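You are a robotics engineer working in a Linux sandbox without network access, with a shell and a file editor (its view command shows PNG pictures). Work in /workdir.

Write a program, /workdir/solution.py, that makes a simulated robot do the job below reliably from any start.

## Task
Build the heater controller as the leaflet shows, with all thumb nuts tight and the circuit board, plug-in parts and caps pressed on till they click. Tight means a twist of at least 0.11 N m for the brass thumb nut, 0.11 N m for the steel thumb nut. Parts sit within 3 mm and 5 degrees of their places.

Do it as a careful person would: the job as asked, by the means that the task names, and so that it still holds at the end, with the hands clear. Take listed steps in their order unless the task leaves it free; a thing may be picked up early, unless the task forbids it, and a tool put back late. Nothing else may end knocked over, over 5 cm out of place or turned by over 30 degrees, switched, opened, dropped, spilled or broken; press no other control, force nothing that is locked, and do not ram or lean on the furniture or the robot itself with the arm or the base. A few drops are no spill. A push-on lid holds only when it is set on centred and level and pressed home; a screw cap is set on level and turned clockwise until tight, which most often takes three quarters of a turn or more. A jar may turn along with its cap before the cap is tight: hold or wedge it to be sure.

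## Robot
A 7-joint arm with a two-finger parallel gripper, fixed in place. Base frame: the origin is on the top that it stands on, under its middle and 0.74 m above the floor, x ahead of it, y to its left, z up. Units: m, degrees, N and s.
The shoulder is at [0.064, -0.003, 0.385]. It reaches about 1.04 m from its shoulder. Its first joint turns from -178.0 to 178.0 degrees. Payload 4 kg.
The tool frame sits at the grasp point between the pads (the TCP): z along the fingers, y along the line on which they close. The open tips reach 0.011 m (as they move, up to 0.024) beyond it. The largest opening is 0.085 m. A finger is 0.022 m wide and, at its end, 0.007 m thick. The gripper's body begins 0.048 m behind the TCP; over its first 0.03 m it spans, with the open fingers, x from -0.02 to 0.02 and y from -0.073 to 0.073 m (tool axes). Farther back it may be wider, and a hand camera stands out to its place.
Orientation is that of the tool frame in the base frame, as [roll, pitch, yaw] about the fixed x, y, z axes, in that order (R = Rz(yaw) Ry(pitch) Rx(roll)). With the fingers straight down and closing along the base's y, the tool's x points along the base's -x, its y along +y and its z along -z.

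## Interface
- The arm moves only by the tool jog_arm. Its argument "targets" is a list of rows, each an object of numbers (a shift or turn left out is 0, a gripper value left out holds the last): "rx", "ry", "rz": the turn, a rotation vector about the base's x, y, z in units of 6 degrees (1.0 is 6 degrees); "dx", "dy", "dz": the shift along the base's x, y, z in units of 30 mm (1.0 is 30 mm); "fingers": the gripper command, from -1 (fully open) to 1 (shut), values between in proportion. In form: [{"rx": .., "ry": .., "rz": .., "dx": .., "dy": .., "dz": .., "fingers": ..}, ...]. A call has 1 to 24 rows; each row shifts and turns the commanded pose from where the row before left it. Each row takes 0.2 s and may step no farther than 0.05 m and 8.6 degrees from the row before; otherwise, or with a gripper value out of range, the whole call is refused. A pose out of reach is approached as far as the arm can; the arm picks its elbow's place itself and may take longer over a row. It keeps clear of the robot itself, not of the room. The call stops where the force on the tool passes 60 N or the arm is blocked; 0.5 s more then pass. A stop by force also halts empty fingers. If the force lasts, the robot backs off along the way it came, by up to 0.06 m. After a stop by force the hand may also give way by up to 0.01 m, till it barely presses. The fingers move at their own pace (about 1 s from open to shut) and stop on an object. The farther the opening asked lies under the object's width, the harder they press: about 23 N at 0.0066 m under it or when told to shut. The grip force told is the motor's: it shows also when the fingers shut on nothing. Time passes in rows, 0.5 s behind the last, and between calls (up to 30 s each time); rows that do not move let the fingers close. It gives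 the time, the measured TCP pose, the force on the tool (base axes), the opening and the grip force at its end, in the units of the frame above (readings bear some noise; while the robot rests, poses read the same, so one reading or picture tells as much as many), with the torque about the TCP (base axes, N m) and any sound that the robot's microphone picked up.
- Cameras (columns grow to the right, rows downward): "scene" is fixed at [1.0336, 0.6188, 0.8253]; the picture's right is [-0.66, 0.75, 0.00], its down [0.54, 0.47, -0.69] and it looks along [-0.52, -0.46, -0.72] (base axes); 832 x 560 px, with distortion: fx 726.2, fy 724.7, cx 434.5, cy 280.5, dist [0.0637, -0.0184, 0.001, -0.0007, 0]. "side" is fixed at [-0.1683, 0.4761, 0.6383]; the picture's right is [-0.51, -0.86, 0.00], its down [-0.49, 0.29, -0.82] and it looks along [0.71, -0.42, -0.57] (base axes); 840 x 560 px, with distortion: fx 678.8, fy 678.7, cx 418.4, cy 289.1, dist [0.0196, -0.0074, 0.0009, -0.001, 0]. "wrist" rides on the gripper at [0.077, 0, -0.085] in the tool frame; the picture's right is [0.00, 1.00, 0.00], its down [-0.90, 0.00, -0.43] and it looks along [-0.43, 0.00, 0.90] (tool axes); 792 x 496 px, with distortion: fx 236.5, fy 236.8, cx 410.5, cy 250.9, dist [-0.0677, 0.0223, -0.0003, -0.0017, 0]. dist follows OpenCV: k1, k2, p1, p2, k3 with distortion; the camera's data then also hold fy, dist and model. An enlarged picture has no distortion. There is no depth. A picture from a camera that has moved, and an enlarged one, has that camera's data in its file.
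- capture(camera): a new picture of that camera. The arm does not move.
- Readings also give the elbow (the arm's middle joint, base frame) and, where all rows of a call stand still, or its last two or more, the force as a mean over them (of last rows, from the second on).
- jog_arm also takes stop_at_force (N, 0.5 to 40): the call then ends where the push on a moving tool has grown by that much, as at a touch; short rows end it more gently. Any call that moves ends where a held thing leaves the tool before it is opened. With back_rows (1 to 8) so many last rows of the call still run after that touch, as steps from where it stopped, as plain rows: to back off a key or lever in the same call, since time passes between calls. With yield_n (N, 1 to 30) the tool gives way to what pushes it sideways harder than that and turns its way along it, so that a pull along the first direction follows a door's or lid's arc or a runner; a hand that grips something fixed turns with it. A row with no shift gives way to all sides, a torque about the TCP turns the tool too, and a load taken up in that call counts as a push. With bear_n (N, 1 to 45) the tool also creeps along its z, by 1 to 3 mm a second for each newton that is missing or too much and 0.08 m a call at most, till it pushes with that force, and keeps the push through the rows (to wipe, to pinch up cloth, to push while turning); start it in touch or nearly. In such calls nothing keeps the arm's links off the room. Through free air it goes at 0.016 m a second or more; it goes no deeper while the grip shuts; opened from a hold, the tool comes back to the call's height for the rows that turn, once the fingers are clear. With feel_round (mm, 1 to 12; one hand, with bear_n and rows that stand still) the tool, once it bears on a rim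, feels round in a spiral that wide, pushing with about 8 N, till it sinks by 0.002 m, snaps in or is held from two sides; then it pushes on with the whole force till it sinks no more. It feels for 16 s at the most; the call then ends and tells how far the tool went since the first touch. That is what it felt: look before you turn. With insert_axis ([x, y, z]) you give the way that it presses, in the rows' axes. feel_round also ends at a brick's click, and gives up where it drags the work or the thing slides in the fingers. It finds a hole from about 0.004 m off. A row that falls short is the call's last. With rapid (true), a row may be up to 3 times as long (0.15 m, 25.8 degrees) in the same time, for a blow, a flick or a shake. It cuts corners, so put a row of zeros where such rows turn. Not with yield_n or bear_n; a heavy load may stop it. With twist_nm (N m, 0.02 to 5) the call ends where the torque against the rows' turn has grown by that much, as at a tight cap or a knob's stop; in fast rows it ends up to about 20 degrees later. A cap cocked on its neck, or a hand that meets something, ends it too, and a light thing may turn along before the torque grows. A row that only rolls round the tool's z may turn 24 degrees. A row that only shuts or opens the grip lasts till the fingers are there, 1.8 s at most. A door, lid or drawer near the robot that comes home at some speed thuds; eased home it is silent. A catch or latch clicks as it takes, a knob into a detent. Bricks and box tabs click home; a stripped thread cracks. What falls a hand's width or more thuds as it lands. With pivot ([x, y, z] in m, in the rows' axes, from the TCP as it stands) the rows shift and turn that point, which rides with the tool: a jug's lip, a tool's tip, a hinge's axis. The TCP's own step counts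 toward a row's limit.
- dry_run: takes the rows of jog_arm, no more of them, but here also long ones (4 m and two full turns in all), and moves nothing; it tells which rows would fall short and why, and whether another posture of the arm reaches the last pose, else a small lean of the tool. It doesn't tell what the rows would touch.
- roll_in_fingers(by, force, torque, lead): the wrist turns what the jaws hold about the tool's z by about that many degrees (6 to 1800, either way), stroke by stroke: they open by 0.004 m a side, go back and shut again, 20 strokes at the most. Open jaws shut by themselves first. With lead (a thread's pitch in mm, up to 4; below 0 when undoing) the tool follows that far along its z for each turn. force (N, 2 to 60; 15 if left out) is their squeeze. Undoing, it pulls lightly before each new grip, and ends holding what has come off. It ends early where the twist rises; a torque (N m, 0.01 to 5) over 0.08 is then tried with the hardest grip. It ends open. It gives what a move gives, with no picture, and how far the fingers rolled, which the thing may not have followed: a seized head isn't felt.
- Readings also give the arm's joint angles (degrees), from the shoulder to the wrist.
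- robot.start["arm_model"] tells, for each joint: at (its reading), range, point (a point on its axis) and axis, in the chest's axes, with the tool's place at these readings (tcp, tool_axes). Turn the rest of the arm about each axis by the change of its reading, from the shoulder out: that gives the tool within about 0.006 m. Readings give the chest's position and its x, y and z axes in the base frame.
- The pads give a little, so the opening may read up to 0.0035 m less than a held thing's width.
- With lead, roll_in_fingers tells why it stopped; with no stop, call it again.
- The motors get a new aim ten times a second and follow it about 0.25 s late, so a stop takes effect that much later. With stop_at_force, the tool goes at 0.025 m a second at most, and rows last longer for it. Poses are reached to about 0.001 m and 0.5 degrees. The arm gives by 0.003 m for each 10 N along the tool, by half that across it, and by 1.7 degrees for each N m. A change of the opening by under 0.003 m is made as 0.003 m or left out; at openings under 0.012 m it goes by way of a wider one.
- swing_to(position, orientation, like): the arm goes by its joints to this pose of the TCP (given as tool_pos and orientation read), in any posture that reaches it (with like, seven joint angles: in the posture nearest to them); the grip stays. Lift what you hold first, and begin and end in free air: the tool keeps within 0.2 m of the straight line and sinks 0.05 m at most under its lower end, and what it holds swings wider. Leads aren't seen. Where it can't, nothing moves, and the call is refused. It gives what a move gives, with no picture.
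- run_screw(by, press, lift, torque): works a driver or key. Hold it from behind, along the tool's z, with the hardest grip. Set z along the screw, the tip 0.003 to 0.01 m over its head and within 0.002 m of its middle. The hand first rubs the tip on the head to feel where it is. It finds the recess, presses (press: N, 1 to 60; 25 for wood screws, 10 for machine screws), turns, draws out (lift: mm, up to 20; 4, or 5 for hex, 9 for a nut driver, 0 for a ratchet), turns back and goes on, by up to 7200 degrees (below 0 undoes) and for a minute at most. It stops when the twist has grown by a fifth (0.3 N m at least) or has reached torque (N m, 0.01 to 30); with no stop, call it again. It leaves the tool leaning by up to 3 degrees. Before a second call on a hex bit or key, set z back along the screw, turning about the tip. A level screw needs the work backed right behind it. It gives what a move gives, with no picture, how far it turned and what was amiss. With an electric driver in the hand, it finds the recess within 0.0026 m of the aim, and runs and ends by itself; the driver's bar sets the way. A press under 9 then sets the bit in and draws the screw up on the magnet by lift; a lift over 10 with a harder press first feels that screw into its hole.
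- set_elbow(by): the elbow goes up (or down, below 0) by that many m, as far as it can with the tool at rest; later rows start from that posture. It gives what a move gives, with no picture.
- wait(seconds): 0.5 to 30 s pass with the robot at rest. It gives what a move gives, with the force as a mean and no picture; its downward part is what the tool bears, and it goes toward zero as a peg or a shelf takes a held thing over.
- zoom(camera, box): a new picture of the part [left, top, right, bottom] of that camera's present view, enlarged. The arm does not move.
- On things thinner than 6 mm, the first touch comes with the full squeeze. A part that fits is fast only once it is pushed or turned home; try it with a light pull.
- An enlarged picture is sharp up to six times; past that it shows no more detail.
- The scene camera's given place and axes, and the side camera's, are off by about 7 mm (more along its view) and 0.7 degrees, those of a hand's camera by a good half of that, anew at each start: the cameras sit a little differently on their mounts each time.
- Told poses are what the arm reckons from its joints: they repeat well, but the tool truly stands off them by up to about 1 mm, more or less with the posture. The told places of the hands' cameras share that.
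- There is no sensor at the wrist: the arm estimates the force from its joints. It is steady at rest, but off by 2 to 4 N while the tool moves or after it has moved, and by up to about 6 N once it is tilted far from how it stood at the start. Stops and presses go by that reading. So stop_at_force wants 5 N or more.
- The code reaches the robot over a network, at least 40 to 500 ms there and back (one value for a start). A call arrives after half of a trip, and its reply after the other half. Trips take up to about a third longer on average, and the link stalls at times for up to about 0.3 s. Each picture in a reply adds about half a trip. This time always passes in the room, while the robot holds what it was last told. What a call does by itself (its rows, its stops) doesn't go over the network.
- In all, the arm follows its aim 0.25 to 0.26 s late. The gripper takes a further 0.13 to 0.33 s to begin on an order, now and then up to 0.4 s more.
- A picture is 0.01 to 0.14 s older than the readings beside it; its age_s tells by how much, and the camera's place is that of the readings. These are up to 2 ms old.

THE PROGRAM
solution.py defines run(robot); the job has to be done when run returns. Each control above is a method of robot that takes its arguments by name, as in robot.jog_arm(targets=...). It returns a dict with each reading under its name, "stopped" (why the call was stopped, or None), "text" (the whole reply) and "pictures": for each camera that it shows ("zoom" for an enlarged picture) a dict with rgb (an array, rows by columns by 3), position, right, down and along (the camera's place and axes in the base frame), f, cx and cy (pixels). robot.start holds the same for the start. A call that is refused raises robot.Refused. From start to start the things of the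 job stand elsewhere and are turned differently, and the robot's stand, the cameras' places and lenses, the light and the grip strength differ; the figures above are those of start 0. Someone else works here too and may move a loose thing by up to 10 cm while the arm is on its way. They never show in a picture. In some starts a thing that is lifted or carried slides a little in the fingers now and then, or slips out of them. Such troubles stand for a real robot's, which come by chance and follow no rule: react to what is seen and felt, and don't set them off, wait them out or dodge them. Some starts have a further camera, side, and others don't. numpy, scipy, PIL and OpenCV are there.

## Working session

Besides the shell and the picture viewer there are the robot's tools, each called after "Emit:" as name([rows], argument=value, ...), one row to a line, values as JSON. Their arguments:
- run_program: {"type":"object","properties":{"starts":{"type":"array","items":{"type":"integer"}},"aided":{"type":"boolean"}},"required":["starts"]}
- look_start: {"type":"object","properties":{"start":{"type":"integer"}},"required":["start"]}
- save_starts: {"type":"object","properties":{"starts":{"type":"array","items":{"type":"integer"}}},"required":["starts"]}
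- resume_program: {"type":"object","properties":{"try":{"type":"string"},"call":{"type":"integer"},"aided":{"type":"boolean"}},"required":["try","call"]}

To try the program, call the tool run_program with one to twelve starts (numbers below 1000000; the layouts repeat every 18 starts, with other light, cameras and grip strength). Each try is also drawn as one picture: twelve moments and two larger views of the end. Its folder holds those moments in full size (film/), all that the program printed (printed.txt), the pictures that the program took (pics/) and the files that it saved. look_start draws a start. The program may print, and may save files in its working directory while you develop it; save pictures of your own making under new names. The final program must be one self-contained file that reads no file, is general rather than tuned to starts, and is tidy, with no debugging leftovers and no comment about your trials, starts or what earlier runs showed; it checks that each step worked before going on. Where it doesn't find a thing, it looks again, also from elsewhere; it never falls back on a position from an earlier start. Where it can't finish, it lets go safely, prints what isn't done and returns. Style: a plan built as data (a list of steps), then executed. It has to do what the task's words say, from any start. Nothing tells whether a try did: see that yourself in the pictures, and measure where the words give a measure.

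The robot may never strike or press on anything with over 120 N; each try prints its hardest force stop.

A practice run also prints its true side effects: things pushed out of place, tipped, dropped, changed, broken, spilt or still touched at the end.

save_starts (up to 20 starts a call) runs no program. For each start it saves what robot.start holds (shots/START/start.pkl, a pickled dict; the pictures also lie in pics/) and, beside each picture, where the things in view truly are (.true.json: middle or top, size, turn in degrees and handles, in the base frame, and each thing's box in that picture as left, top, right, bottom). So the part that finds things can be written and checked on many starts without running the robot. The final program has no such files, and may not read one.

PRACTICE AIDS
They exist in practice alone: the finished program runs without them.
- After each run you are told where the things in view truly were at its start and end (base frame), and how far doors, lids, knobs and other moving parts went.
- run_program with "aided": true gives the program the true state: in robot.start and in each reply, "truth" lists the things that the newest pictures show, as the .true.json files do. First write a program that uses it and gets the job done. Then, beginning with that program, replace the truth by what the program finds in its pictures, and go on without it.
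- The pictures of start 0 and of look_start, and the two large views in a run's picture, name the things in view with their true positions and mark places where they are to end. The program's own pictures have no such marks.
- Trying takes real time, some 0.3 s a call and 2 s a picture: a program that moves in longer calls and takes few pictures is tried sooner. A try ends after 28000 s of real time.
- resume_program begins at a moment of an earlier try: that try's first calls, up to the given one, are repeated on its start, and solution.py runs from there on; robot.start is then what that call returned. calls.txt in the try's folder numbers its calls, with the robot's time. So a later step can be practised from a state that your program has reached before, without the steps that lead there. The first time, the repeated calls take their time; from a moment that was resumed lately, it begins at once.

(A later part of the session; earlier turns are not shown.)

```bash
cd /workdir; cat src/40_arm.py; cat src/80_plan.py
```

```text
# ----------------------------------------------------------------------------------------- the arm

class Arm:
    """The arm's kinematics, from the model that the robot tells. Joint angles are in radians."""

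    def __init__(self, start):
        model, chest = start["arm_model"], frame(start["chest position"], np.transpose(start["chest axes"]))
        self.rest, self.limits = np.radians(model["at"]), np.radians(model["range"])
        self.points, self.axes = apply(chest, model["point"]), unit(np.array(model["axis"]) @ chest[:3, :3].T)
        self.tool = chest @ frame(model["tcp"], Rotation.from_matrix(np.transpose(model["tool_axes"])).as_matrix())
        self.skews = np.cross(np.eye(3), self.axes[:, None])
        self.shoulder = np.r_[self.points[0, :2], self.points[1, 2]]
        self.links = np.linalg.norm(np.diff(np.vstack([self.points[1::2], self.tool[:3, 3]]), axis=0), axis=1)

    def forward(self, angles):
        """The tool's pose, and each joint's point and axis."""
        change = (angles - self.rest)[:, None, None]
        turns = np.eye(3) + np.sin(change) * self.skews + (1 - np.cos(change)) * self.skews @ self.skews
        rotation, offset, points, axes = np.eye(3), np.zeros(3), np.zeros((7, 3)), np.zeros((7, 3))
        for k in range(7):
            points[k], axes[k] = rotation @ self.points[k] + offset, rotation @ self.axes[k]
            rotation = rotation @ turns[k]
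            offset = points[k] - rotation @ self.points[k]
        return frame(offset, rotation) @ self.tool, points, axes

    def refine(self, pose, angles):
        """Joint angles near the given ones that reach the pose, or None."""
        for _ in range(12):
            tool, points, axes = self.forward(angles)
            miss = np.r_[pose[:3, 3] - tool[:3, 3], 0.3 * cv2.Rodrigues(pose[:3, :3] @ tool[:3, :3].T)[0].ravel()]
            if np.linalg.norm(miss) < 0.3 * MM:
                return angles
            jacobian = np.vstack([np.cross(axes, tool[:3, 3] - points).T, 0.3 * axes.T])
            angles = angles + jacobian.T @ np.linalg.solve(jacobian @ jacobian.T + 1e-5 * np.eye(6), miss)
        return None

    def solutions(self, pose, swivel):
        """The postures that reach the pose with the elbow swivelled that many degrees from straight up."""
        upper, lower, hand = self.links
        to_wrist = pose[:3, 3] - hand * pose[:3, 2] - self.shoulder
        span = np.linalg.norm(to_wrist)
        bend = (span ** 2 - upper ** 2 - lower ** 2) / (2 * upper * lower)
        if abs(bend) > 1:
            return
        along = to_wrist / span
        up = Rotation.from_rotvec(along * np.radians(swivel)).apply(unit(UP - along[2] * along))
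        share = (upper + lower * bend) / span
        to_elbow, across = share * along + np.sqrt(1 - share ** 2) * up, np.cross(up, along)
        upper_arm = np.column_stack([np.cross(across, to_elbow), across, to_elbow])
        forearm = upper_arm @ turn("y", np.degrees(np.arccos(bend)))[:3, :3]
        seed = np.r_[self.zyz(upper_arm) * (1, 1, -1), np.arccos(bend),
                     self.zyz(forearm.T @ pose[:3, :3] * (-1, -1, 1)) * (-1, 1, -1)]
        angles = self.refine(pose, seed)
        if angles is not None:
            flipped = angles * (1, 1, 1, 1, 1, -1, 1) + np.array([0, 0, 0, 0, 1, 0, 1]) * np.pi
            yield from (np.radians(wrapped(np.degrees(each))) for each in (angles, flipped))

    @staticmethod
    def zyz(rotation):
        return np.array([np.arctan2(rotation[1, 2], rotation[0, 2]), np.arccos(np.clip(rotation[2, 2], -1, 1)),
                         np.arctan2(rotation[2, 1], -rotation[2, 0])])

    def strain(self, angles):
        """How awkward a posture is: near a joint's limit, stretched out or with a straight wrist."""
        room = np.degrees(np.minimum(angles - self.limits[:, 0], self.limits[:, 1] - angles))
        elbow, roll, wrist = np.degrees(np.abs(angles[3:6]))
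        if room.min() < 3 or elbow < 16 or wrist < 6:
            return np.inf
        return np.sum(np.maximum(20 - room, 0)) + max(35 - elbow, 0) + 2 * max(20 - wrist, 0) + 0.1 * roll

    def posture(self, poses):
        """The easiest posture at the first pose from which the arm can go on through the others: (strain, angles)."""
        best = np.inf, None
        for swivel in (0, -20, 20, -40, 40):
            if best[0] < abs(swivel) / 2:
                break
            for first in self.solutions(poses[0], swivel):
                angles, worst = first, self.strain(first)
                for pose in poses[1:]:
                    angles = self.refine(pose, angles) if worst < np.inf else None
                    worst = np.inf if angles is None else max(worst, self.strain(angles))
                if worst + abs(swivel) / 2 < best[0]:
                    best = worst + abs(swivel) / 2, first
        return best

    def forearm_balls(self, angles):
        points = self.forward(angles)[1]
        return np.column_stack([np.linspace(points[3], points[5], 6), np.full(6, 0.05)])


def moved(pose, balls):
    return np.column_stack([apply(pose, balls[:, :3]), balls[:, 3]])


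def clearance(balls, bodies, enough=0.03):
    """The least gap between the balls and the bodies, counted up to enough."""
    centre = balls[:, :3].mean(0)
    extent = np.max(np.linalg.norm(balls[:, :3] - centre, axis=1) + balls[:, 3])
    for body in bodies:
        rotation, origin = body.pose[:3, :3], body.pose[:3, 3]
        if max(np.abs((centre - origin) @ rotation - body.shape.middle) - body.shape.half) > extent + enough:
            continue
        local = (balls[:, :3] - origin) @ rotation
        near = np.all(np.abs(local - body.shape.middle) < body.shape.half + balls[:, 3:] + enough, axis=1)
        if near.any():
            enough = min(enough, np.min(body.shape.distance(local[near]) - balls[near, 3]))
    return enough


class Trouble(Exception):
    """A step went wrong in a way that another attempt may mend."""


class NoWay(Trouble):
    """The arm can't get there, or the robot has refused to."""


class Hand:
    """The robot's controls in metres and poses, with its latest readings.

    tool is where the hand is measured to be, aim is where it was last sent, and outlooks are the fixed cameras' poses.
    """

    def __init__(self, robot):
        self.robot, self.mount, self.lenses = robot, MOUNT, robot.start["pictures"]
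        self.outlooks = {name: View(lens).camera for name, lens in self.lenses.items() if name != "wrist"}
        self.reply, self.tool, self.aim, self.heard = None, None, None, ""
        self._read(robot.start)

    def _read(self, reply, aim=None):
        rotation = Rotation.from_euler("xyz", reply["orientation"], degrees=True)
        self.reply, self.tool = reply, frame(reply["tool_pos"], rotation.as_matrix())
        followed = aim is not None and not reply["stopped"] and apart(aim, self.tool)[0] < 0.02
        self.aim = aim if followed else self.tool
        self.heard += f"{reply.get('heard') or ''} "

    @property
    def angles(self):
        return np.radians(self.reply["joint angles"])

    @property
    def width(self):
        return float(np.clip(self.reply["width"], 0, OPEN))

    @property
    def clicked(self):
        return "snap" in self.heard or "click" in self.heard

    def do(self, control, aim=None, **arguments):
        """Calls a control and tells why it stopped, if it did."""
        try:
            self._read(getattr(self.robot, control)(**arguments), aim)
        except self.robot.Refused as refusal:
            raise NoWay(f"{control} was refused: {refusal}") from refusal
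        return self.reply["stopped"]

    def move(self, goal, stride=0.025, **options):
        """Goes straight to the goal, in rows no longer than stride."""
        distance, angle = apart(goal, self.aim)
        count = min(int(max(distance / stride, angle / 6)) + 1, 24)
        step = difference(goal, self.aim) / count * np.repeat([1 / 0.03, np.degrees(1) / 6], 3)
        row = dict(zip(("dx", "dy", "dz", "rx", "ry", "rz"), step.tolist()))
        return self.do("jog_arm", goal, targets=[row] * count, **options)

    def rise(self, height, stride=0.025, **options):
        return self.move(shift(z=height) @ self.aim, stride, **options)

    def swing(self, goal, angles):
        orientation = Rotation.from_matrix(goal[:3, :3]).as_euler("xyz", degrees=True)
        return self.do("swing_to", goal, position=goal[:3, 3].tolist(), orientation=orientation.tolist(),
                       like=np.degrees(angles).tolist())

    def grip(self, opening):
        self.do("jog_arm", self.aim, targets=[{"fingers": float(np.clip(1 - 2 * opening / OPEN, -1, 1))}])

    def feel(self, force, radius):
        """Bears down on a rim and feels round for the hole."""
        return self.do("jog_arm", targets=[{}] * 4, bear_n=force, feel_round=radius, insert_axis=[0, 0, -1])

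    def zoom(self, name, camera, points, margin):
        """A picture of the named camera, enlarged to show these points with a margin round them."""
        lens, local = self.lenses[name], apply(inverse(camera), points)
        local[:, 2] = np.maximum(local[:, 2], 0.02)
        local[:, :2] = np.clip(local[:, :2], -2 * local[:, 2:], 2 * local[:, 2:])
        size = np.array(lens["rgb"].shape[1::-1])
        matrix = np.array([[lens["f"], 0, lens["cx"]], [0, lens["f"], lens["cy"]], [0, 0, 1]])
        pixels = cv2.projectPoints(local, np.zeros(3), np.zeros(3), matrix, lens.get("dist"))[0][:, 0]
        border = margin * lens["f"] / local[:, 2:]
        low, high = np.maximum((pixels - border).min(0), 0), np.minimum((pixels + border).max(0), size)
        half = size / 2 * np.clip(np.max((high - low) / size), 1 / 6, 0.9)
        middle = np.clip((low + high) / 2, half, size - half)
        box = np.round(np.r_[middle - half, middle + half]).astype(int).tolist()
        return self.robot.zoom(camera=name, box=box)["pictures"]["zoom"]

    def look(self, points=None, margin=0.01):
        """A view of the hand camera: of these points, or all that it shows."""
        if points is None:
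            return View(self.robot.capture(camera="wrist")["pictures"]["wrist"]).on_hand(self.mount, self.width)
        view = View(self.zoom("wrist", self.tool @ self.mount, points, margin)).on_hand(self.mount, self.width)
        self.tool = view.tool
        return view

    def watch(self, points, margin=0.01):
        """A view of these points from each fixed camera."""
        return [View(self.zoom(name, camera, points, margin)).placed(camera, self.tool, self.width)
                for name, camera in self.outlooks.items()]


# ---------------------------------------------------------------------------------------- the plan

@dataclass
class Step:
    """One part, where it goes and how it is made fast there."""
    part: str
    seat: tuple                     # x, y, z in mm and the yaw, in the frame of what it goes onto
    entry: float                    # how high over its seat it first meets what takes it, mm
    play: float                     # how near it has to be brought over the seat, mm
    fastening: str = "lay"          # lay, press or screw
    most_tilt: float = 41           # how far the fingers may slant against its axis, degrees
    onto: str = "chassis"

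    def suits(self, grasp):
        centred = np.linalg.norm(grasp.pose[:2, 3]) < 1.6 * MM
        return grasp.tilt < self.most_tilt and (centred or self.fastening != "screw")

    def seats(self, receiver):
        """The poses in which the part sits rightly."""
        first = receiver.pose @ shift(*np.array(self.seat[:3]) * MM) @ turn("z", self.seat[3])
        return [first @ turn("z", yaw) for yaw in np.arange(0, 360, 360 / (KINDS[self.part].symmetry or 12))]

    def nearest_seat(self, receiver, pose):
        """The seat that is turned most like this pose, in the receiver's frame."""
        return inverse(receiver.pose) @ min(self.seats(receiver), key=lambda seat: apart(seat, pose)[1])


PLAN = [
    Step("heat sink", (50, 0, 0, 0), STUD_TOP, 0.9),
    Step("relay", (50, 0, 12, 0), STUD_TOP - 12, 0.9),
    *[Step("brass nut", (x, y, 32.2, 0), STUD_TOP - 32.2, 0.7, "screw", 4) for x, y in STUDS],
    Step("circuit board", (*BOARD_MIDDLE, STANDOFF_TOP, 0), PEG_TOP - STANDOFF_TOP, 0.7, "press", 16),
    *[Step(f"{colour} plug", (x, 0, 3.95, 0), 7, 0.4, "press", 11, "circuit board") for colour, x in SOCKETS.items()],
    Step("silver panel", (0, 60.04, 0, 0), POST_TOP, 0.45),
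    Step("black panel", (0, -60.04, 0, 0), POST_TOP, 0.45),
    *[Step("vent panel", (x, 0, 0, 90), POST_TOP, 0.45) for x in (90.04, -90.04)],
    Step("lid", (0, 0, POST_TOP, 0), SHAFT_TOP - POST_TOP, 0.7),
    *[Step("steel nut", (x, y, POST_TOP + 2.5, 0), LID_STUD_TOP - POST_TOP - 2.5, 0.7, "screw", 4) for x, y in LID_STUDS],
    *[Step(f"{colour} cap", (x, y, 54.4, 0), SHAFT_TOP - 54.4, 0.6, "press", 11) for colour, (x, y) in SHAFTS.items()],
]


def run(robot):
    place = Workplace(robot, [step.part for step in PLAN])
    fitter = Fitter(place)
    try:
        place.find_chassis()
        place.calibrate()
        place.survey()
        for step, part in zip(PLAN, place.parts):
            if not part.seated and not fitter.fit_part(part, step):
                break
    except Trouble as trouble:
        print(f"Trouble: {trouble}.")
    fitter.withdraw()
    missing = [part.name for part in place.parts if not part.seated]
    print(f"Not done: {', '.join(missing)}." if missing else "The heater controller is built.")
```

```bash
cd /workdir; cat src/50_bench.py
```

```text
# --------------------------------------------------------------------------------- the work place

FREE_AIR = 0.025
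BENCH_PLACES = [(x, 0.13) for x in (-0.3, -0.1, 0.1, 0.3)] + [(x, -0.07) for x in (0.3, 0.1, -0.1, -0.3)]
OUTER_PLACES = [(-0.32, -0.22), (0.32, -0.22)]


@dataclass(eq=False)
class Part(Body):
    """One of the kit's parts; its pose is None while it isn't known."""
    name: str = ""
    started: bool = False           # it stands on its stud or in its socket, but isn't fast yet
    seated: bool = False
    score: float = 0.0              # how well its edges matched when it was last seen closely
    doubted: np.ndarray = None      # where it last failed to show from right above

    @property
    def kind(self):
        return KINDS[self.name]

    @property
    def middle(self):
        return apply(self.pose, self.shape.middle)


class Workplace:
    """What the robot knows of its bench, and how it gets about there."""

    def __init__(self, robot, names):
        self.hand, self.arm = Hand(robot), Arm(robot.start)
        self.chassis, self.bench = Body(chassis_shape(), None), Body(bench_shape(), None)
        self.parts = [Part(KINDS[name].shape, None, name=name) for name in names]
        self.fixtures, self.gains = [], np.ones(3)

    @property
    def held(self):
        return next((part for part in self.parts if part.held), None)

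    @property
    def level(self):
        """The height of the mat's top."""
        return self.bench.pose[2, 3] + MAT_TOP * MM

    def obstacles(self, *but):
        placed = [part for part in self.parts if part.pose is not None and not part.held]
        return [body for body in self.fixtures + placed if body not in but]

    def balls(self, opening):
        """The hand with what it holds, as balls in the tool's frame."""
        if self.held is None:
            return hand_balls(opening)
        points = apply(self.held.pose, np.vstack([self.held.shape.corners, self.held.shape.edges[::5, :3]]))
        return np.vstack([hand_balls(opening), np.column_stack([points, np.zeros(len(points))])])

    def gap(self, angles, balls):
        tool = self.arm.forward(angles)[0]
        return clearance(np.vstack([moved(tool, balls), self.arm.forearm_balls(angles)]), self.obstacles())

    def in_free_air(self, pose, angles, balls):
        """The pose, raised until the hand is well clear of everything: (gap, pose, angles)."""
        best = self.gap(angles, balls), pose, angles
        for height in (0.02, 0.04, 0.07):
            raised = self.arm.refine(shift(z=height) @ pose, angles) if best[0] < FREE_AIR else None
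            if raised is not None and self.arm.strain(raised) < np.inf and self.gap(raised, balls) > best[0] + 0.003:
                best = self.gap(raised, balls), shift(z=height) @ pose, raised
        return best

    def swing(self, goal, angles):
        """Swings the arm into this posture; where the robot refuses, in stages, and else by straight moves."""
        hand = self.hand
        for share in (1, 0.8, 1, 0.5, 1, 0.3, 1):
            stop = hand.angles + share * (angles - hand.angles)
            with suppress(NoWay):
                stopped = hand.swing(goal if share == 1 else self.arm.forward(stop)[0], stop)
                if stopped or share == 1:
                    return stopped
        stops = [self.arm.forward(stop)[0] for stop in np.linspace(hand.angles, angles, 6)[1:-1]] + [goal]
        if not any(hand.move(stop) for stop in stops) and apart(hand.tool, goal)[0] > 0.005:
            raise NoWay("the arm can't reach its goal")
        return hand.reply["stopped"]

    def routes(self, start, end):
        """Ways by the joints from one posture to another: straight, with the arm lifted, and by other detours."""
        def stops(least):
            return np.linspace(start, end, int(np.degrees(np.abs(end - start)[:6].max()) / 50) + least)

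        lifted, chance = np.radians([0, -1, 0, 0, 0, 0, 0]), np.random.default_rng(0)
        yield [start, *stops(2)[1:-1], end]
        yield from ([start, *(stops(3)[1:-1] + degrees * lifted), end] for degrees in (8, 16))
        for detour in [degrees * lifted for degrees in (12, 25, 40)] + list(chance.normal(0, 0.25, (80, 7))):
            if all(self.arm.strain(stop) < np.inf for stop in stops(3) + detour):
                yield [start, *(stops(3) + detour), end]

    def travel(self, goal, angles):
        """Rises clear, swings over by the joints along a clear way, and sinks to the goal."""
        hand, balls = self.hand, self.balls(self.hand.width)
        first_gap, first, start = self.in_free_air(hand.aim, hand.angles, balls)
        last_gap, last, end = self.in_free_air(goal, angles, balls)
        needed = min(FREE_AIR, first_gap - 0.003, last_gap - 0.003)
        for route in self.routes(start, end):
            path = np.vstack([np.linspace(a, b, 12) for a, b in zip(route, route[1:])])
            if all(self.gap(each, balls) >= needed for each in path):
                break
        else:
            raise NoWay("there is no clear way for the arm")
        stopped = first is not hand.aim and hand.move(first, 0.012)
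        for stop in route[1:]:
            stopped = stopped or self.swing(last if stop is end else self.arm.forward(stop)[0], stop)
        if stopped or last is not goal and hand.move(goal, 0.012):
            raise Trouble(f"the arm was stopped on its way ({hand.reply['stopped']})")

    def viewpoint(self, target, distance, yaws, tilts=(0, 15, 30, -15, -30), bias=12):
        """The easiest pose that has the target that far from the camera, bias degrees off the fingers' way."""
        balls, best = self.balls(self.hand.width), (np.inf, None, None)
        sight = self.hand.mount[:3, 3] + distance * turn("y", -bias)[:3, 2]
        for (rank, yaw), tilt in itertools.product(enumerate(yaws), tilts):
            pose = shift(*target) @ hand_down(yaw, tilt) @ shift(*-sight)
            cost = 4 * rank + abs(tilt - tilts[0])
            strain, angles = self.arm.posture([pose]) if cost < best[0] else (np.inf, None)
            if cost + strain < best[0] and self.gap(angles, balls) > 0.025:
                best = cost + strain, pose, angles
        if best[1] is None:
            raise NoWay("there is no place to look from")
        return best[1:]

    def outward(self, point):
        """Yaws for the hand at a point, with the camera away from the arm's column first."""
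        bearing = np.degrees(np.arctan2(*(point[:2] - self.arm.shoulder[:2])[::-1]))
        return bearing + np.array([0, 40, -40, 80, -80, 120, -120, 160, -160])

    def find_chassis(self):
        """Finds the chassis in the first pictures, or else in new ones from high above."""
        pictures = self.hand.robot.start["pictures"]
        sightings = [find_chassis(View(pictures["wrist"]).on_hand(MOUNT, OPEN))]
        if sightings[0][0] < 0.5:
            sightings += [find_chassis(View(pictures[name])) for name in pictures if name != "wrist"]
        for bearing in (0, -45, 45, -90, 90):
            if max(score for score, _ in sightings) >= 0.5:
                break
            self.hand.rise(0.45 - self.hand.tool[2, 3])
            overview = turn("z", bearing) @ shift(0.45, 0, 0.45) @ hand_down(0, 15)
            self.travel(overview, self.arm.posture([overview])[1])
            sightings.append(find_chassis(self.hand.look()))
        score, pose = max(sightings, key=lambda sighting: sighting[0])
        if score < 0.5:
            raise Trouble("the chassis was not found")
        self.anchor(shift(*pose[:2, 3], (MAT_THICKNESS - MAT_TOP) * MM) @ turn("z", heading(pose)))

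    def anchor(self, pose):
        """Sets the chassis and the bench's fixed things round it."""
        self.chassis.pose = self.bench.pose = pose
        self.fixtures = [self.chassis, self.bench, Body(holders_shape(), pose),
                         Body(leaflet_shape(), pose @ LEAFLET_PLACE), Body(stand_shape(), np.eye(4))]

    def follow_chassis(self, views):
        """Notes where the fixed cameras show the chassis, which stands loose, and all that sits on it."""
        riders = [self.chassis] + [part for part in self.parts if part.seated]
        others = self.obstacles(self.chassis) + [part for part in self.parts if part.held]
        seen, sigma = Body(self.chassis.shape, self.chassis.pose), spread(1, 0.02, 0.01, 0.4)
        if not views or refine(views, seen, sigma, others, 0.002) < 0.35:
            views = [self.hand.look()] + self.hand.watch(seen.corners, 0.11)
            others, stayed = [body for body in others if body not in riders], Body(seen.shape, self.chassis.pose)
            turned = [self.chassis.pose @ turn("z", yaw) for yaw in np.arange(-30, 31, 1.5)]
            seen.pose = search(views, seen.shape, turned, grid(0.11, 0.002), 0.003, points=150)[0][1]
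            if refine(views, seen, 5 * sigma, others, 0.003) < max(0.2, 1.5 * match(views, stayed, others)[0]):
                return
        change = seen.pose @ np.linalg.inv(self.chassis.pose)
        for body in riders:
            body.pose = change @ body.pose

    def sighted(self, body, views, *screens):
        """Where the hand camera shows a body, which the arm's small errors put a little off its true place."""
        seen = Body(body.shape, body.pose)
        refine(views, seen, spread(0.7, 0.3, 0.03, 0.1), [*screens] + self.obstacles(body, *screens), 0.0015)
        return seen.pose

    def calibrate(self):
        """Looks at the chassis from all sides to learn its exact place and how the cameras sit."""
        views, overviews, hand, chassis = [], [], self.hand, self.chassis
        middle = apply(chassis.pose, [0, 0, 25 * MM])
        bearing = self.outward(middle)[0]
        hand.grip(0.06)
        overviews.append(hand.watch(chassis.corners, 0.035))
        for yaw, tilt in ((135, 0), (45, 20), (-45, -5), (-135, 15), (0, 0)):
            self.travel(*self.viewpoint(middle, 0.24, bearing + yaw + np.array([0, 15, -15]), (tilt, tilt + 10, 0)))
            views.append(hand.look(chassis.corners, 0.012))
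            overviews.append(hand.watch(chassis.corners, 0.035))
        pads = [hand.look(apply(hand.tool, views[-1].hand.shape.corners[[0, 7, 80, 87]]), 0.012)]
        hand.mount = calibrate(views, pads, chassis, [sight_chassis([view], chassis, 0.021)[1] for view in views])
        if match(views, chassis)[0] < 0.5:
            raise Trouble("the chassis does not look as it should")
        self.anchor(chassis.pose)
        for name, pictures in zip(list(hand.outlooks), zip(*overviews)):
            score, pose = sight_chassis(pictures, chassis, 0.04)
            hand.outlooks[name] = chassis.pose @ inverse(pose) @ hand.outlooks[name]
            if score < 0.3:
                del hand.outlooks[name]

    def levels(self, spot):
        """The heights of the surfaces on which a thing at this spot may lie."""
        x, y = apply(inverse(self.bench.pose), spot)[:2] / MM
        inside_mat = min(x - MAT_LOW[0], y - MAT_LOW[1], MAT_HIGH[0] - x, MAT_HIGH[1] - y)
        on_plate = np.min((95, 65) - np.abs(apply(inverse(self.chassis.pose), spot)[:2]) / MM)
        return ([self.level] * int(inside_mat > -10 and on_plate < 10) + [self.chassis.pose[2, 3]] * int(on_plate > -10)
                + [self.level - MAT_THICKNESS * MM] * int(inside_mat < 5))

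    def sweep(self, places, side=0):
        """Pictures from high above these places of the bench."""
        views = []
        self.hand.grip(OPEN)
        for x, y in places:
            spot = apply(self.bench.pose, [x, y, MAT_TOP * MM])
            with suppress(NoWay):
                self.travel(*self.viewpoint(spot, 0.33, np.roll(self.outward(spot), -side), bias=6))
                views.append(self.hand.look(spot[None], 0.15))
        return views

    def leads(self, views, top, kind, count):
        """Where a part of this kind may be, the likeliest first."""
        others = self.obstacles()
        if kind.patch:
            found = []
            for spot in top.spots(kind, count):
                showing = [view for view in views if view.inside(view.project(spot), 3)] or views
                levels = [level + kind.perch * MM for level in self.levels(spot)]
                found.append(recognise(showing, kind, spot, levels, others, thorough=False))
        else:
            found = [(score, pose) for score, pose in find_panels(views, kind, self.bench.pose, others)
                     if clearance(np.r_[apply(pose, kind.shape.middle), 0][None], others) > 0.004
                     and colour_share(views, Body(kind.shape, pose), kind.colour, self.gains, others) > kind.tint]
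        poses = []
        for score, pose in sorted(found, key=lambda result: -result[0]):
            if score > 0.3 and all(apart(pose, other)[0] > 0.6 * kind.shape.radius for other in poses):
                poses.append(pose)
        return poses

    def top_view(self, views):
        top = TopView(views, self.bench.pose, self.gains)
        for body in self.obstacles(self.bench):
            top.cover(body)
        return top

    def survey(self):
        """Looks over the whole bench and notes where each part seems to be."""
        views = self.sweep(BENCH_PLACES)
        self.gains = white_balance(views, self.bench.pose)
        top = self.top_view(views)
        top.cover(Body(Shape(3.0).solid(0, 0, 0, 20, 190, 130), self.chassis.pose))
        for name, kind in KINDS.items():
            parts = [part for part in self.parts if part.name == name]
            for part, pose in zip(parts, self.leads(views, top, kind, len(parts) + 4)):
                part.pose = pose
                top.cover(part)
                if kind.perch:
                    length, width = 2 * kind.shape.solids[0, 3:5] / MM
                    self.fixtures.append(Body(Shape(3.0).solid(0, 0, -kind.perch, -1, length, width), pose))
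                if not kind.patch:
                    part.pose = pose @ turn("z", 180 * round(heading(inverse(self.chassis.pose) @ pose) / 180))
                    self.fixtures.append(Body(feet_shape(kind.shape), pose))
                    top.cover(self.fixtures[-1])

    def vantage(self, part, earlier):
        """A pose from which the part shows well, from another side than in the earlier views."""
        balls, others, best = self.balls(OPEN), self.obstacles(part), (np.inf, None, None)
        points = apply(part.pose, part.shape.middle + 0.7 * (part.shape.corners[:8] - part.shape.middle))
        for distance, tilt, yaw in itertools.product((0.18, 0.23), (0, 15, -15, 30, -30), self.outward(part.middle)):
            sight = self.hand.mount[:3, 3] + (distance + 0.6 * part.shape.radius) * turn("y", -28)[:3, 2]
            pose = shift(*part.middle) @ hand_down(yaw, tilt) @ shift(*-sight)
            eye = apply(pose, self.hand.mount[:3, 3])
            angles = [np.degrees(np.arccos(unit(eye - part.middle) @ unit(view.eye - part.middle))) for view in earlier]
            cost = 0.3 * abs(tilt) + 200 * (distance - 0.18) + sum(max(45 - angle, 0) for angle in angles)
            if cost < best[0]:
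                hidden = np.any([other.shape.hides(apply(inverse(other.pose), points), apply(inverse(other.pose), eye),
                                                   -MM) for other in others], axis=0)
                strain, joints = self.arm.posture([pose])
                cost += 80 * hidden.mean() + 0.5 * strain
                if cost < best[0] and self.gap(joints, balls) > 0.02:
                    best = cost, pose, joints
        if best[1] is None:
            raise NoWay(f"there is no place from which to see the {part.name}")
        return best[1:]

    def inspect(self, part):
        """Looks closely from two sides, settles how the part lies and tells whether it is there."""
        views, others, kind = [], self.obstacles(part), part.kind
        self.hand.grip(OPEN)
        for _ in range(2):
            self.travel(*self.vantage(part, views))
            views.append(self.hand.look(part.corners, 0.018))
        spot = part.middle
        if kind.patch:
            score = refine(views, part, spread(3, 3, 6, 6), others, 0.003)
        else:
            leaning = [part.pose @ turn("x", angle) for angle in np.arange(-6, 6.1, 0.5)]
            part.pose = search(views, part.shape, leaning, grid(0.003, 0.0005), 0.0005, others)[0][1]
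            score = refine(views, part, spread(1, 0.4, 1, 1), others, 0.001)
        if kind.patch and (score < 0.7 or len(kind.rests) > 1):
            levels = [level + kind.perch * MM for level in self.levels(spot)]
            score, part.pose = max((score, part.pose), recognise(views, kind, spot, levels, others),
                                   key=lambda result: result[0])
        part.score = score
        return score > 0.45 and colour_share(views, part, kind.colour, self.gains, others) >= kind.tint

    def locate(self, part):
        """Makes sure of the part's place; if it isn't where it was, looks round there and then everywhere."""
        rounds = [(BENCH_PLACES, 0), (BENCH_PLACES + OUTER_PLACES, 3)]
        if part.pose is not None:
            rounds.insert(0, ([apply(inverse(self.bench.pose), part.middle)[:2]], 0))
            with suppress(NoWay):
                if self.inspect(part):
                    return
        for places, side in rounds:
            part.pose = None
            views = self.sweep(places, side)
            for part.pose in self.leads(views, self.top_view(views), part.kind, 6)[:3] if views else ():
                with suppress(NoWay):
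                    if self.inspect(part):
                        return
        part.pose = None
        raise Trouble(f"the {part.name} was not found")
```

```bash
cd /workdir; cat src/60_grasps.py src/70_skills.py
```

```text
# --------------------------------------------------------------------------------- choosing a grasp

APPROACH = 0.045
SPARE = 0.7 * MM            # the least gap that is planned between the hand and other things


@dataclass(eq=False)
class Grasp:
    """Where the tool is in a part's frame while it holds the part."""
    pose: np.ndarray
    width: float
    cost: float = 0.0

    @property
    def tilt(self):
        """The angle between the fingers and the part's axis."""
        return 180 - lean(self.pose)


@dataclass(eq=False)
class Access:
    """How the hand gets at a part in a grasp."""
    cost: float
    place: np.ndarray = None        # the part's pose
    angles: np.ndarray = None       # the joints before the hand goes in
    opening: float = OPEN


def grasp_at(pinch, tilt, tip=(0, 0, 0), cost=0.0):
    """The grasp with the fingers at this tilt and their tips at this point of the pinch."""
    return Grasp(pinch.pose @ shift(*tip) @ hand_down(0, tilt) @ shift(z=-tip_reach(pinch.width)), pinch.width, cost)


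@cache
def variants(pinch, tilt):
    """The grasps of a pinch at one tilt, deeper and shallower and to either side, the firmest first."""
    facing, (length, _, height) = hand_down(0, tilt)[:3, :3], np.ceil(pinch.patch.max(0) / MM / 2) * 2 + 6
    tips = lattice(np.arange(-length, length + 1, 2), [0], np.arange(-height, height + 1, 1.5)) * MM
    x, _, z = np.moveaxis((pinch.patch - tips[:, None]) @ facing, 2, 0)
    covered = ((np.abs(x) < 0.0105) & (z < -0.5 * MM) & (z > -0.03)).sum(1)
    costs = 30 * (1 - covered / covered.max()) + 0.7 * np.abs(tips @ facing[:, 0]) / MM
    useful = (covered > 0.25 * covered.max()) & (z.max(1) > -0.006)
    return [grasp_at(pinch, tilt, tips[k], costs[k]) for k in np.argsort(costs) if useful[k]]


class Planner:
    """Chooses grasps, and places to set parts down, that the arm can reach without touching anything."""

    def __init__(self, place):
        self.place, self.arm, self.reached = place, place.arm, {}

    @staticmethod
    def slant(tool):
        return 60 * abs(tool[2, 1]) + 0.008 * (180 - lean(tool)) ** 2

    def reach(self, tool):
        """What it costs the arm to go in to this pose and then up from it, and the posture to do it in."""
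        key = np.round(tool * 300).astype(int).tobytes()
        if key not in self.reached:
            way = [tool @ shift(z=-APPROACH), tool, shift(z=0.05) @ tool, shift(z=0.09) @ tool]
            strain, angles = self.arm.posture(way) if tool[2, 2] < -0.45 else (np.inf, None)
            if angles is not None and clearance(self.arm.forearm_balls(angles), self.place.fixtures) < 0.015:
                strain = np.inf
            self.reached[key] = 0.4 * strain + self.slant(tool), angles
        return self.reached[key]

    @staticmethod
    def grazes(grasp, pose, obstacles):
        """A quick test of whether the finger tips would touch something."""
        tips = lattice((-0.01, 0.01), (-grasp.width / 2 - 0.004, grasp.width / 2 + 0.004), [tip_reach(grasp.width) - MM], [MM])
        return clearance(moved(pose @ grasp.pose, tips), obstacles, MM) < SPARE

    def room(self, grasp, pose, obstacles, spare):
        """What it costs to fit the hand in at a part in this pose, and how wide to open the fingers there."""
        tool = pose @ grasp.pose
        shut = moved(tool, hand_balls(grasp.width))
        least = clearance(shut, obstacles, 0.004)
        for margin, penalty in ((0.012, 0), (0.007, 3), (0.004, 8)) if least > spare else ():
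            opening = np.clip(grasp.width + margin, 0.0125, OPEN)
            balls = hand_balls(opening)
            swept = [moved(tool @ shift(z=-back), balls) for back in (0, 0.015, 0.03, APPROACH)]
            gap = clearance(np.vstack(swept + [shut + (0, 0, up, 0) for up in (0.02, 0.045)]), obstacles, least)
            if gap > min(least - 0.15 * MM, 1.5 * MM):
                return penalty + 3 * (4 - gap / MM) + 6 * max(1.5 - gap / MM, 0), opening
        return np.inf, OPEN

    def best_grasp(self, part, pose, allowed, targets):
        """The best grasp of the part at this pose that also suits one of the poses that targets gives for it.

        allowed gives a cost for a grasp. Gives (cost, grasp, access at the pose).
        """
        best, ways, here = (np.inf, None, None), [], self.place.obstacles(part)
        for pinch, tilt in itertools.product(part.kind.pinches, range(-180, 180, 5)):
            plain = grasp_at(pinch, tilt)
            if (pose @ plain.pose)[2, 2] < -0.45:
                ways.append((allowed(plain) + self.slant(pose @ plain.pose), plain, pinch, tilt))
        for least, plain, pinch, tilt in sorted(ways, key=lambda way: way[0]):
            strain = self.reach(pose @ plain.pose)[0] if least < best[0] else np.inf
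            for grasp in variants(pinch, tilt) if strain < np.inf else ():
                cost = allowed(grasp) + grasp.cost + strain
                ends = targets(grasp) if cost < best[0] and not self.grazes(grasp, pose, here) else []
                if not ends or cost + ends[0][0] + self.slant(ends[0][1] @ grasp.pose) >= best[0]:
                    continue
                tight, opening = self.room(grasp, pose, here, SPARE)
                if cost + tight < best[0]:
                    cost += tight + self.best_access(part, grasp, ends, best[0] - cost - tight, plain).cost
                    if cost < best[0] and self.reach(pose @ grasp.pose)[0] < np.inf:
                        best = cost, grasp, Access(cost, pose, self.reach(pose @ grasp.pose)[1], opening)
        return best

    def best_access(self, part, grasp, targets, limit=np.inf, like=None):
        """The best of these poses, each with a cost, at which to set down a part that is held in this grasp."""
        best = Access(np.inf)
        for extra, pose in targets:
            strain, angles = self.reach(pose @ (like or grasp).pose) if extra < min(limit, best.cost) else (np.inf, None)
            if extra + strain < min(limit, best.cost):
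                tight, opening = self.room(grasp, pose, self.place.obstacles(part), -SPARE if part.held else SPARE)
                best = min(best, Access(extra + strain + tight, pose, angles, opening), key=lambda access: access.cost)
        return best

    def free_spot(self, part):
        """A place on the mat that is clear all round and in easy reach."""
        place = self.place
        spots = apply(place.bench.pose, lattice(np.arange(-320, 321, 15), np.arange(-100, 156, 15), [MAT_TOP + 7]) * MM)
        gaps = np.min([body.shape.distance(apply(inverse(body.pose), spots))
                       for body in place.obstacles(part, place.bench)], axis=0) - part.shape.radius
        tall = np.min([body.shape.distance(apply(inverse(body.pose), spots + 0.04 * UP))
                       for body in place.obstacles(part, place.bench) if body.shape.half[2] > 0.02], axis=0)
        span = np.linalg.norm(spots[:, :2] - self.arm.shoulder[:2], axis=1)
        merit = np.minimum(gaps, 0.035) + 0.3 * np.minimum(tall, 0.11) - 0.5 * np.maximum(np.abs(span - 0.5) - 0.13, 0)
        return spots[merit.argmax()] - 7 * MM * UP

    def rest_at(self, part, grasp, spot, up, yaws):
        """Poses in which to let go of the part at the spot, with this direction of it up, each with a cost."""
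        x = np.eye(3)[0] if up[2] else UP
        rest, lowest = frame(rotation=np.array([x, np.cross(up, x), up])), part.shape.lowest(up)
        fingers = moved(rest @ grasp.pose, hand_balls(grasp.width))
        drop = max(0.0, 1.5 * MM + lowest - np.min(fingers[:, 2] - fingers[:, 3]))
        if drop > (0.2 if part.kind.symmetry and up[2] else 5) * MM:
            return []
        rest = shift(*-apply(rest, part.shape.middle)[:2], drop - lowest) @ rest
        return [(extra + 3 * drop / MM, shift(*spot) @ turn("z", yaw) @ rest) for extra, yaw in yaws]

    def upright_at(self, part, grasp, spot):
        yaws = self.place.outward(spot) - heading(grasp.pose)
        return self.rest_at(part, grasp, spot, UP, zip(0.5 * np.arange(len(yaws)), yaws))

    def lying_at(self, part, grasp, spot, yaws):
        up = -grasp.pose[:3, 2] * (1, 1, 0)
        if np.linalg.norm(up) < 0.5 or len(part.kind.rests) == 1:
            return []
        up = unit(up * (np.abs(up) == np.abs(up).max()) if part.kind.symmetry else up)
        return self.rest_at(part, grasp, spot, up, yaws)

    def open_sides(self, part, spot):
        """Directions from which the hand can come slanting at the spot, each with a cost."""
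        sides = []
        for yaw in range(0, 360, 30):
            tool = shift(*spot + 0.012 * UP) @ hand_down(yaw + 180, 45) @ shift(z=-0.022)
            if clearance(moved(tool, hand_balls(0.03)), self.place.obstacles(part, self.place.bench)) > 0.01:
                sides.append((self.reach(tool)[0], yaw))
        return sorted(side for side in sides if side[0] < np.inf)

    def aims(self, part, step, seats):
        """What may be done with the part, the most useful first: seat it, stand it up somewhere, lay it in the open.

        Each aim is a cost for a way to hold the part and a function that gives poses to let go of it in.
        """
        yield (lambda grasp: 0.3 * grasp.tilt if step.suits(grasp) else np.inf,
               lambda grasp: [(0.0, seat) for seat in seats])
        if part.kind.patch:
            spot = self.free_spot(part)
            yield lambda grasp: 0.1 * grasp.tilt, lambda grasp: self.upright_at(part, grasp, spot)
            sides = self.open_sides(part, spot)
            yield lambda grasp: 0.0, lambda grasp: self.lying_at(part, grasp, spot, sides)


# ------------------------------------------------------------------------------------ handling parts

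CARRY_HEIGHT = 0.085        # of a carried part's underside over the chassis' plate
THREAD_PITCH = 0.8          # mm
ATTEMPTS = 6


class Fitter:
    """Takes parts up, carries them, fits them and checks them."""

    def __init__(self, place):
        self.place, self.hand, self.planner = place, place.hand, Planner(place)
        self.grasp = self.origin = None     # how the last part was held, and where it was taken from

    def take(self, part, grasp, access):
        """Closes the fingers on a part that lies at rest."""
        place, hand = self.place, self.hand
        hand.grip(access.opening)
        place.travel(part.pose @ grasp.pose @ shift(z=-APPROACH), access.angles)
        view, seen = hand.look(part.corners, 0.008), Body(part.shape, part.pose)
        if refine([view], seen, spread(1, 0.15, 0.3, 1), place.obstacles(part), 0.002) > 0.6 * part.score:
            part.pose = seen.pose
        elif part.doubted is None or np.linalg.norm(part.middle - part.doubted) > 0.002:
            part.doubted = part.middle
            raise Trouble(f"the {part.name} is no longer where it was")
        goal = part.pose @ grasp.pose
        blocked = hand.move(goal @ shift(z=-0.022), 0.01) or hand.move(goal, 0.005, stop_at_force=12)
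        if not blocked:
            hand.grip(0)
        if blocked or not max(grasp.width - 0.0045, MM) < hand.width < grasp.width + 0.003:
            self.let_go(part, access.opening)
            raise Trouble(f"the {part.name} was not gripped")
        x, _, z = (inverse(hand.tool) @ goal)[:3, 3]
        self.grasp, self.origin = replace(grasp), replace(access, place=part.pose)
        part.pose, part.held = shift(x, 0, z) @ inverse(grasp.pose), True

    def lift(self, part):
        """Raises the held part to where it can be carried, but never the chassis with it."""
        lowest = apply(self.hand.tool, part.corners)[:, 2].min()
        height = max(self.place.bench.pose[2, 3] + CARRY_HEIGHT - lowest, 0.025)
        if self.hand.rise(height, 0.005, stop_at_force=9) and self.still_held(part):
            self.let_go(part, self.origin.opening)
            raise Trouble(f"the {part.name} is stuck")

    def let_go(self, part, opening):
        """Opens the fingers and draws them out."""
        hand = self.hand
        if part.held:
            part.pose, part.held = hand.tool @ part.pose, False
        if apart(hand.aim, hand.tool)[0] > 0.002:
            hand.move(shift(z=hand.tool[2, 3] - hand.aim[2, 3] - MM) @ hand.aim, 0.004)
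        hand.grip(opening)
        hand.move(hand.aim @ shift(z=-APPROACH), 0.012)

    def still_held(self, part):
        """Whether the part is in the fingers; if it has slipped out, it is taken to lie right below."""
        if part.held and self.hand.width < max(self.grasp.width - 0.0045, MM):
            part.pose, part.held = self.hand.tool @ part.pose, False
            part.pose = shift(z=self.place.level + part.shape.half.min() - part.middle[2]) @ part.pose
        return part.held

    def see_held(self, part, overviews=None, leeway=0.5 * MM):
        """Measures how the part sits in the fingers. If it is off by more than leeway, it has slid or swung."""
        if not self.still_held(part):
            raise Trouble(f"the {part.name} has slipped out")
        hand, before, firm = self.hand, part.pose, np.r_[np.array([1.0, 0.2, 0.3]) * MM, np.radians([0.5, 2.0, 0.5])]
        views = [hand.look(apply(hand.tool, part.corners), 0.012)]
        views += hand.watch(apply(hand.tool, part.corners), 0.02) if overviews is None else overviews
        score = refine(views, part, firm, [], 0.002)
        pivot = shift(z=tip_reach(hand.width) - 0.007)
        swung = [pivot @ turn("y", angle) @ inverse(pivot) @ before for angle in np.r_[-40:-10:2, -10:10, 10:41:2]]
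        slides = np.arange(-10, 16, 0.25)[:, None] * MM * unit(-hand.tool[2, :3] * (1, 0, 1))
        slides = np.vstack([slides, lattice(np.arange(-8, 8.1, 0.8), [0], np.arange(-8, 12, 0.8)) * MM])
        found = search(views, part.shape, swung, slides, 0.5 * MM, held=True)[:4]
        bodies = [Body(part.shape, pose, held=True) for _, pose in found]
        scores = [refine(views, body, firm / 2, [], 0.001) for body in bodies]
        if max(scores) > score + (0.06 if apart(part.pose, before)[0] < leeway else 0.0):
            score, part.pose = max(scores), bodies[int(np.argmax(scores))].pose
        part.score, self.grasp.pose = max(score, 0.5), inverse(part.pose)
        if match(views[:1], part)[0] < 0.3:
            raise Trouble(f"the {part.name} can't be made out in the fingers")

    def hover(self, access, grasp, height):
        """Brings the hand that high over where it holds a part in this grasp at this place."""
        goal = shift(z=height) @ access.place @ grasp.pose
        angles = self.place.arm.refine(goal, access.angles)
        if angles is None:
            raise NoWay("the arm can't get over the place")
        self.place.travel(goal, angles)

    def set_down(self, part, access):
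        """Leaves the held part on the bench."""
        if access.cost == np.inf:
            raise NoWay(f"there is no place to put the {part.name} down")
        self.hover(access, self.grasp, 0.04)
        self.see_held(part)
        goal = access.place @ self.grasp.pose
        self.hand.move(shift(z=0.008) @ goal, 0.012)
        self.hand.move(shift(z=-0.7 * MM) @ goal, 0.002, stop_at_force=6)
        self.let_go(part, access.opening)

    def first_access(self, part, aims):
        """The first of the aims that can be met with the part as it is held: (rank, access)."""
        for rank, (allowed, targets) in enumerate(aims):
            access = self.planner.best_access(part, self.grasp, targets(self.grasp) if allowed(self.grasp) < np.inf else ())
            if access.cost < np.inf:
                return rank, access
        return len(aims), self.origin

    def fetch(self, part, step, seats):
        """Gets the part into the hand in a grasp that suits its seat, regrasping as needed."""
        for _ in range(5):
            if not part.held:
                self.place.locate(part)
            aims = list(self.planner.aims(part, step, seats))
            if not part.held:
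                choices = (self.planner.best_grasp(part, part.pose, *aim)[1:] for aim in aims)
                grasp, access = next((choice for choice in choices if choice[0]), (None, None))
                if grasp is None:
                    raise Trouble(f"there is no way to take the {part.name}")
                self.take(part, grasp, access)
                self.lift(part)
                self.see_held(part, leeway=1.3 * MM)
            rank, access = self.first_access(part, aims)
            if rank == 0:
                return access
            self.set_down(part, access)
        raise Trouble(f"the {part.name} won't come upright")

    def align(self, part, step, receiver, access):
        """Brings the held part just over its seat, by pictures that show both, and notes the seat as seen."""
        place, hand = self.place, self.hand
        relative, views = step.nearest_seat(receiver, access.place), []
        for count in range(5):
            around = apply(receiver.pose @ relative, part.shape.corners)
            views.append(hand.look(np.vstack([around, around + step.entry * MM * UP]), 0.03))
            overviews = hand.watch(np.vstack([place.chassis.corners, apply(hand.tool, part.corners)]))
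            if count == 0:
                place.follow_chassis(overviews)
                if apart(receiver.pose @ relative, access.place)[0] > 0.006:
                    raise Trouble("the chassis has been moved")
            seen = place.sighted(receiver, views, part)
            for view in overviews:
                view.camera = seen @ inverse(receiver.pose) @ view.camera
            self.see_held(part, overviews)
            access.place = seen @ relative
            goal = shift(z=(step.entry + 2.5) * MM) @ access.place @ self.grasp.pose
            corners = apply(part.pose, part.shape.corners[:8])
            miss = apply(goal, corners) - apply(hand.tool, corners)
            if count == 4 or np.linalg.norm(miss[:, :2], axis=1).max() < step.play * MM and miss[:, 2].min() > -0.002:
                break
            if count == 0 and miss[:, 2].mean() < -0.006:
                hand.move(goal, 0.008)
            else:
                error = difference(goal, hand.tool)
                hand.move(nudged(hand.aim, error * (0.75 if np.abs(miss).max() < 0.0015 else 1)), 0.004)

    def put_in(self, part, step, receiver, access):
        """Lowers the held part into its seat, or as far as it goes onto its thread."""
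        hand, rim = self.hand, (step.entry - 2.5) * MM

        def height():
            return (hand.tool @ part.pose)[2, 3] - access.place[2, 3] if self.still_held(part) else 0.0

        self.hover(access, self.grasp, (step.entry + 22) * MM)
        for attempt in range(4):
            self.align(part, step, receiver, access)
            hand.heard = ""
            hand.rise(-height() - 0.003, 0.004, stop_at_force=7)
            if attempt and height() > rim:
                hand.feel(12, 2)
            if step.fastening == "press" and not hand.clicked and self.still_held(part):
                hand.rise(-height() - 0.013, 0.002, stop_at_force=22)
                if not hand.clicked:
                    self.see_held(part, [])
            elif step.fastening == "lay" and 0.0025 < height() < rim:
                hand.rise(-height() - 0.005, 0.004, stop_at_force=12)
            if not self.still_held(part):
                raise Trouble(f"the {part.name} has slipped out")
            if hand.clicked or height() < (rim / 2 if step.fastening == "lay" else rim):
                return
            if hand.move(shift(z=(step.entry + 5) * MM) @ access.place @ self.grasp.pose, 0.005, stop_at_force=9):
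                return
        raise Trouble(f"the {part.name} does not go in")

    def push(self, part, access, force):
        """Presses on the middle of a part with the shut fingers."""
        hand = self.hand
        top = frame((0, 0, part.shape.corners[:, 2].max()), self.grasp.pose[:3, :3]) @ shift(z=-tip_reach(0))
        over = max(part.pose[2, 3] - access.place[2, 3], 0) + 0.015
        hand.grip(0)
        self.hover(access, Grasp(top, 0.0), over)
        hand.rise(-over - 0.02, 0.003, stop_at_force=force)
        hand.move(shift(z=over + 0.03) @ access.place @ top, 0.012)

    def lay(self, part, access):
        """Lets go of the part, or eases it down if it has been let go of too high."""
        if part.held:
            self.let_go(part, access.opening)
        else:
            self.push(part, access, 12)
        return True

    def press(self, part, access):
        """Lets go and, if the part hasn't clicked yet, pushes it home. Tells if it clicked."""
        if part.held:
            self.let_go(part, access.opening)
        if not self.hand.clicked:
            self.push(part, access, 38)
        return self.hand.clicked

    def screw(self, part, access):
        """Runs a nut down its stud and tightens it, then once more and harder. Tells if it got tight."""
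        hand, stops = self.hand, 0
        if not part.held:
            self.take(part, self.grasp, access)
        for _ in range(7):
            stopped = hand.do("roll_in_fingers", by=900, force=15 + 10 * stops, torque=0.14 + 0.06 * stops, lead=THREAD_PITCH)
            stops = stops + 1 if "twist" in (stopped or "") else 0
            if stops == 2 or hand.width < 0.01:
                break
            centred = access.place[:3, 3] + (self.grasp.pose[2, 3] + MM) * UP
            hand.move(frame(centred, hand.aim[:3, :3]), 0.002, stop_at_force=8)
        self.let_go(part, access.opening)
        return stops == 2

    def check(self, part, step, receiver, access):
        """Looks at the part from two sides and tells whether it sits in its seat."""
        place, hand, relative = self.place, self.hand, step.nearest_seat(receiver, access.place)
        part.pose = access.place
        views = [hand.look(part.corners, 0.025)]
        with suppress(NoWay):
            place.travel(*place.vantage(part, views))
            views.append(hand.look(part.corners, 0.025))
        place.follow_chassis(hand.watch(place.chassis.corners))
        part.pose, others = receiver.pose @ relative, place.obstacles(part)
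        seat = place.sighted(receiver, views, part) @ relative
        shifts = grid(0.0015, 0.0005, np.arange(-1.5, step.entry + 6, 0.5) * MM)
        part.pose = search(views, part.shape, [seat], shifts, 0.0005, others, points=200)[0][1]
        part.score = refine(views, part, spread(0.7, 1, 1, 1), others, 0.001)
        miss, angle = difference(part.pose, seat)[:3], apart(part.pose, seat)[1]
        access.place = receiver.pose @ relative
        part.pose = access.place @ inverse(seat) @ part.pose
        part.started = part.score > 0.45 and miss[2] < (step.entry - 1.5) * MM
        return part.score > 0.45 and np.hypot(*miss[:2]) < 0.0035 and abs(miss[2]) < 0.002 and angle < 4

    def recover(self, part):
        """Gets the hand back into free air after a trouble."""
        with suppress(Trouble):
            if self.still_held(part):
                self.lift(part)
            else:
                self.hand.rise(0.03)

    def fit_part(self, part, step):
        """Does one step of the plan and tells whether it worked."""
        receiver = next((other for other in self.place.parts if other.name == step.onto), self.place.chassis)
        fasten, access = {"lay": self.lay, "press": self.press, "screw": self.screw}[step.fastening], None
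        for _ in range(ATTEMPTS):
            try:
                if not part.started:
                    access = self.fetch(part, step, step.seats(receiver))
                    self.put_in(part, step, receiver, access)
                part.started = False
                fast = fasten(part, access)
                if not self.check(part, step, receiver, access):
                    raise Trouble(f"the {part.name} does not sit right")
                if not fast:
                    raise Trouble(f"the {part.name} is not fast yet")
                part.seated = True
                return True
            except Trouble as trouble:
                print(f"Trouble: {trouble}.")
                self.recover(part)
        return False

    def withdraw(self):
        """Puts down whatever is still in the fingers and takes the hand clear."""
        part = self.place.held
        if part and self.still_held(part):
            with suppress(Trouble):
                self.set_down(part, self.first_access(part, list(self.planner.aims(part, None, []))[1:])[1])
        with suppress(Trouble):
            if part and self.still_held(part):
                self.hand.rise(self.place.level - self.hand.tool[2, 3], 0.005, stop_at_force=6)
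                self.let_go(part, self.origin.opening)
            self.hand.rise(0.08)
```

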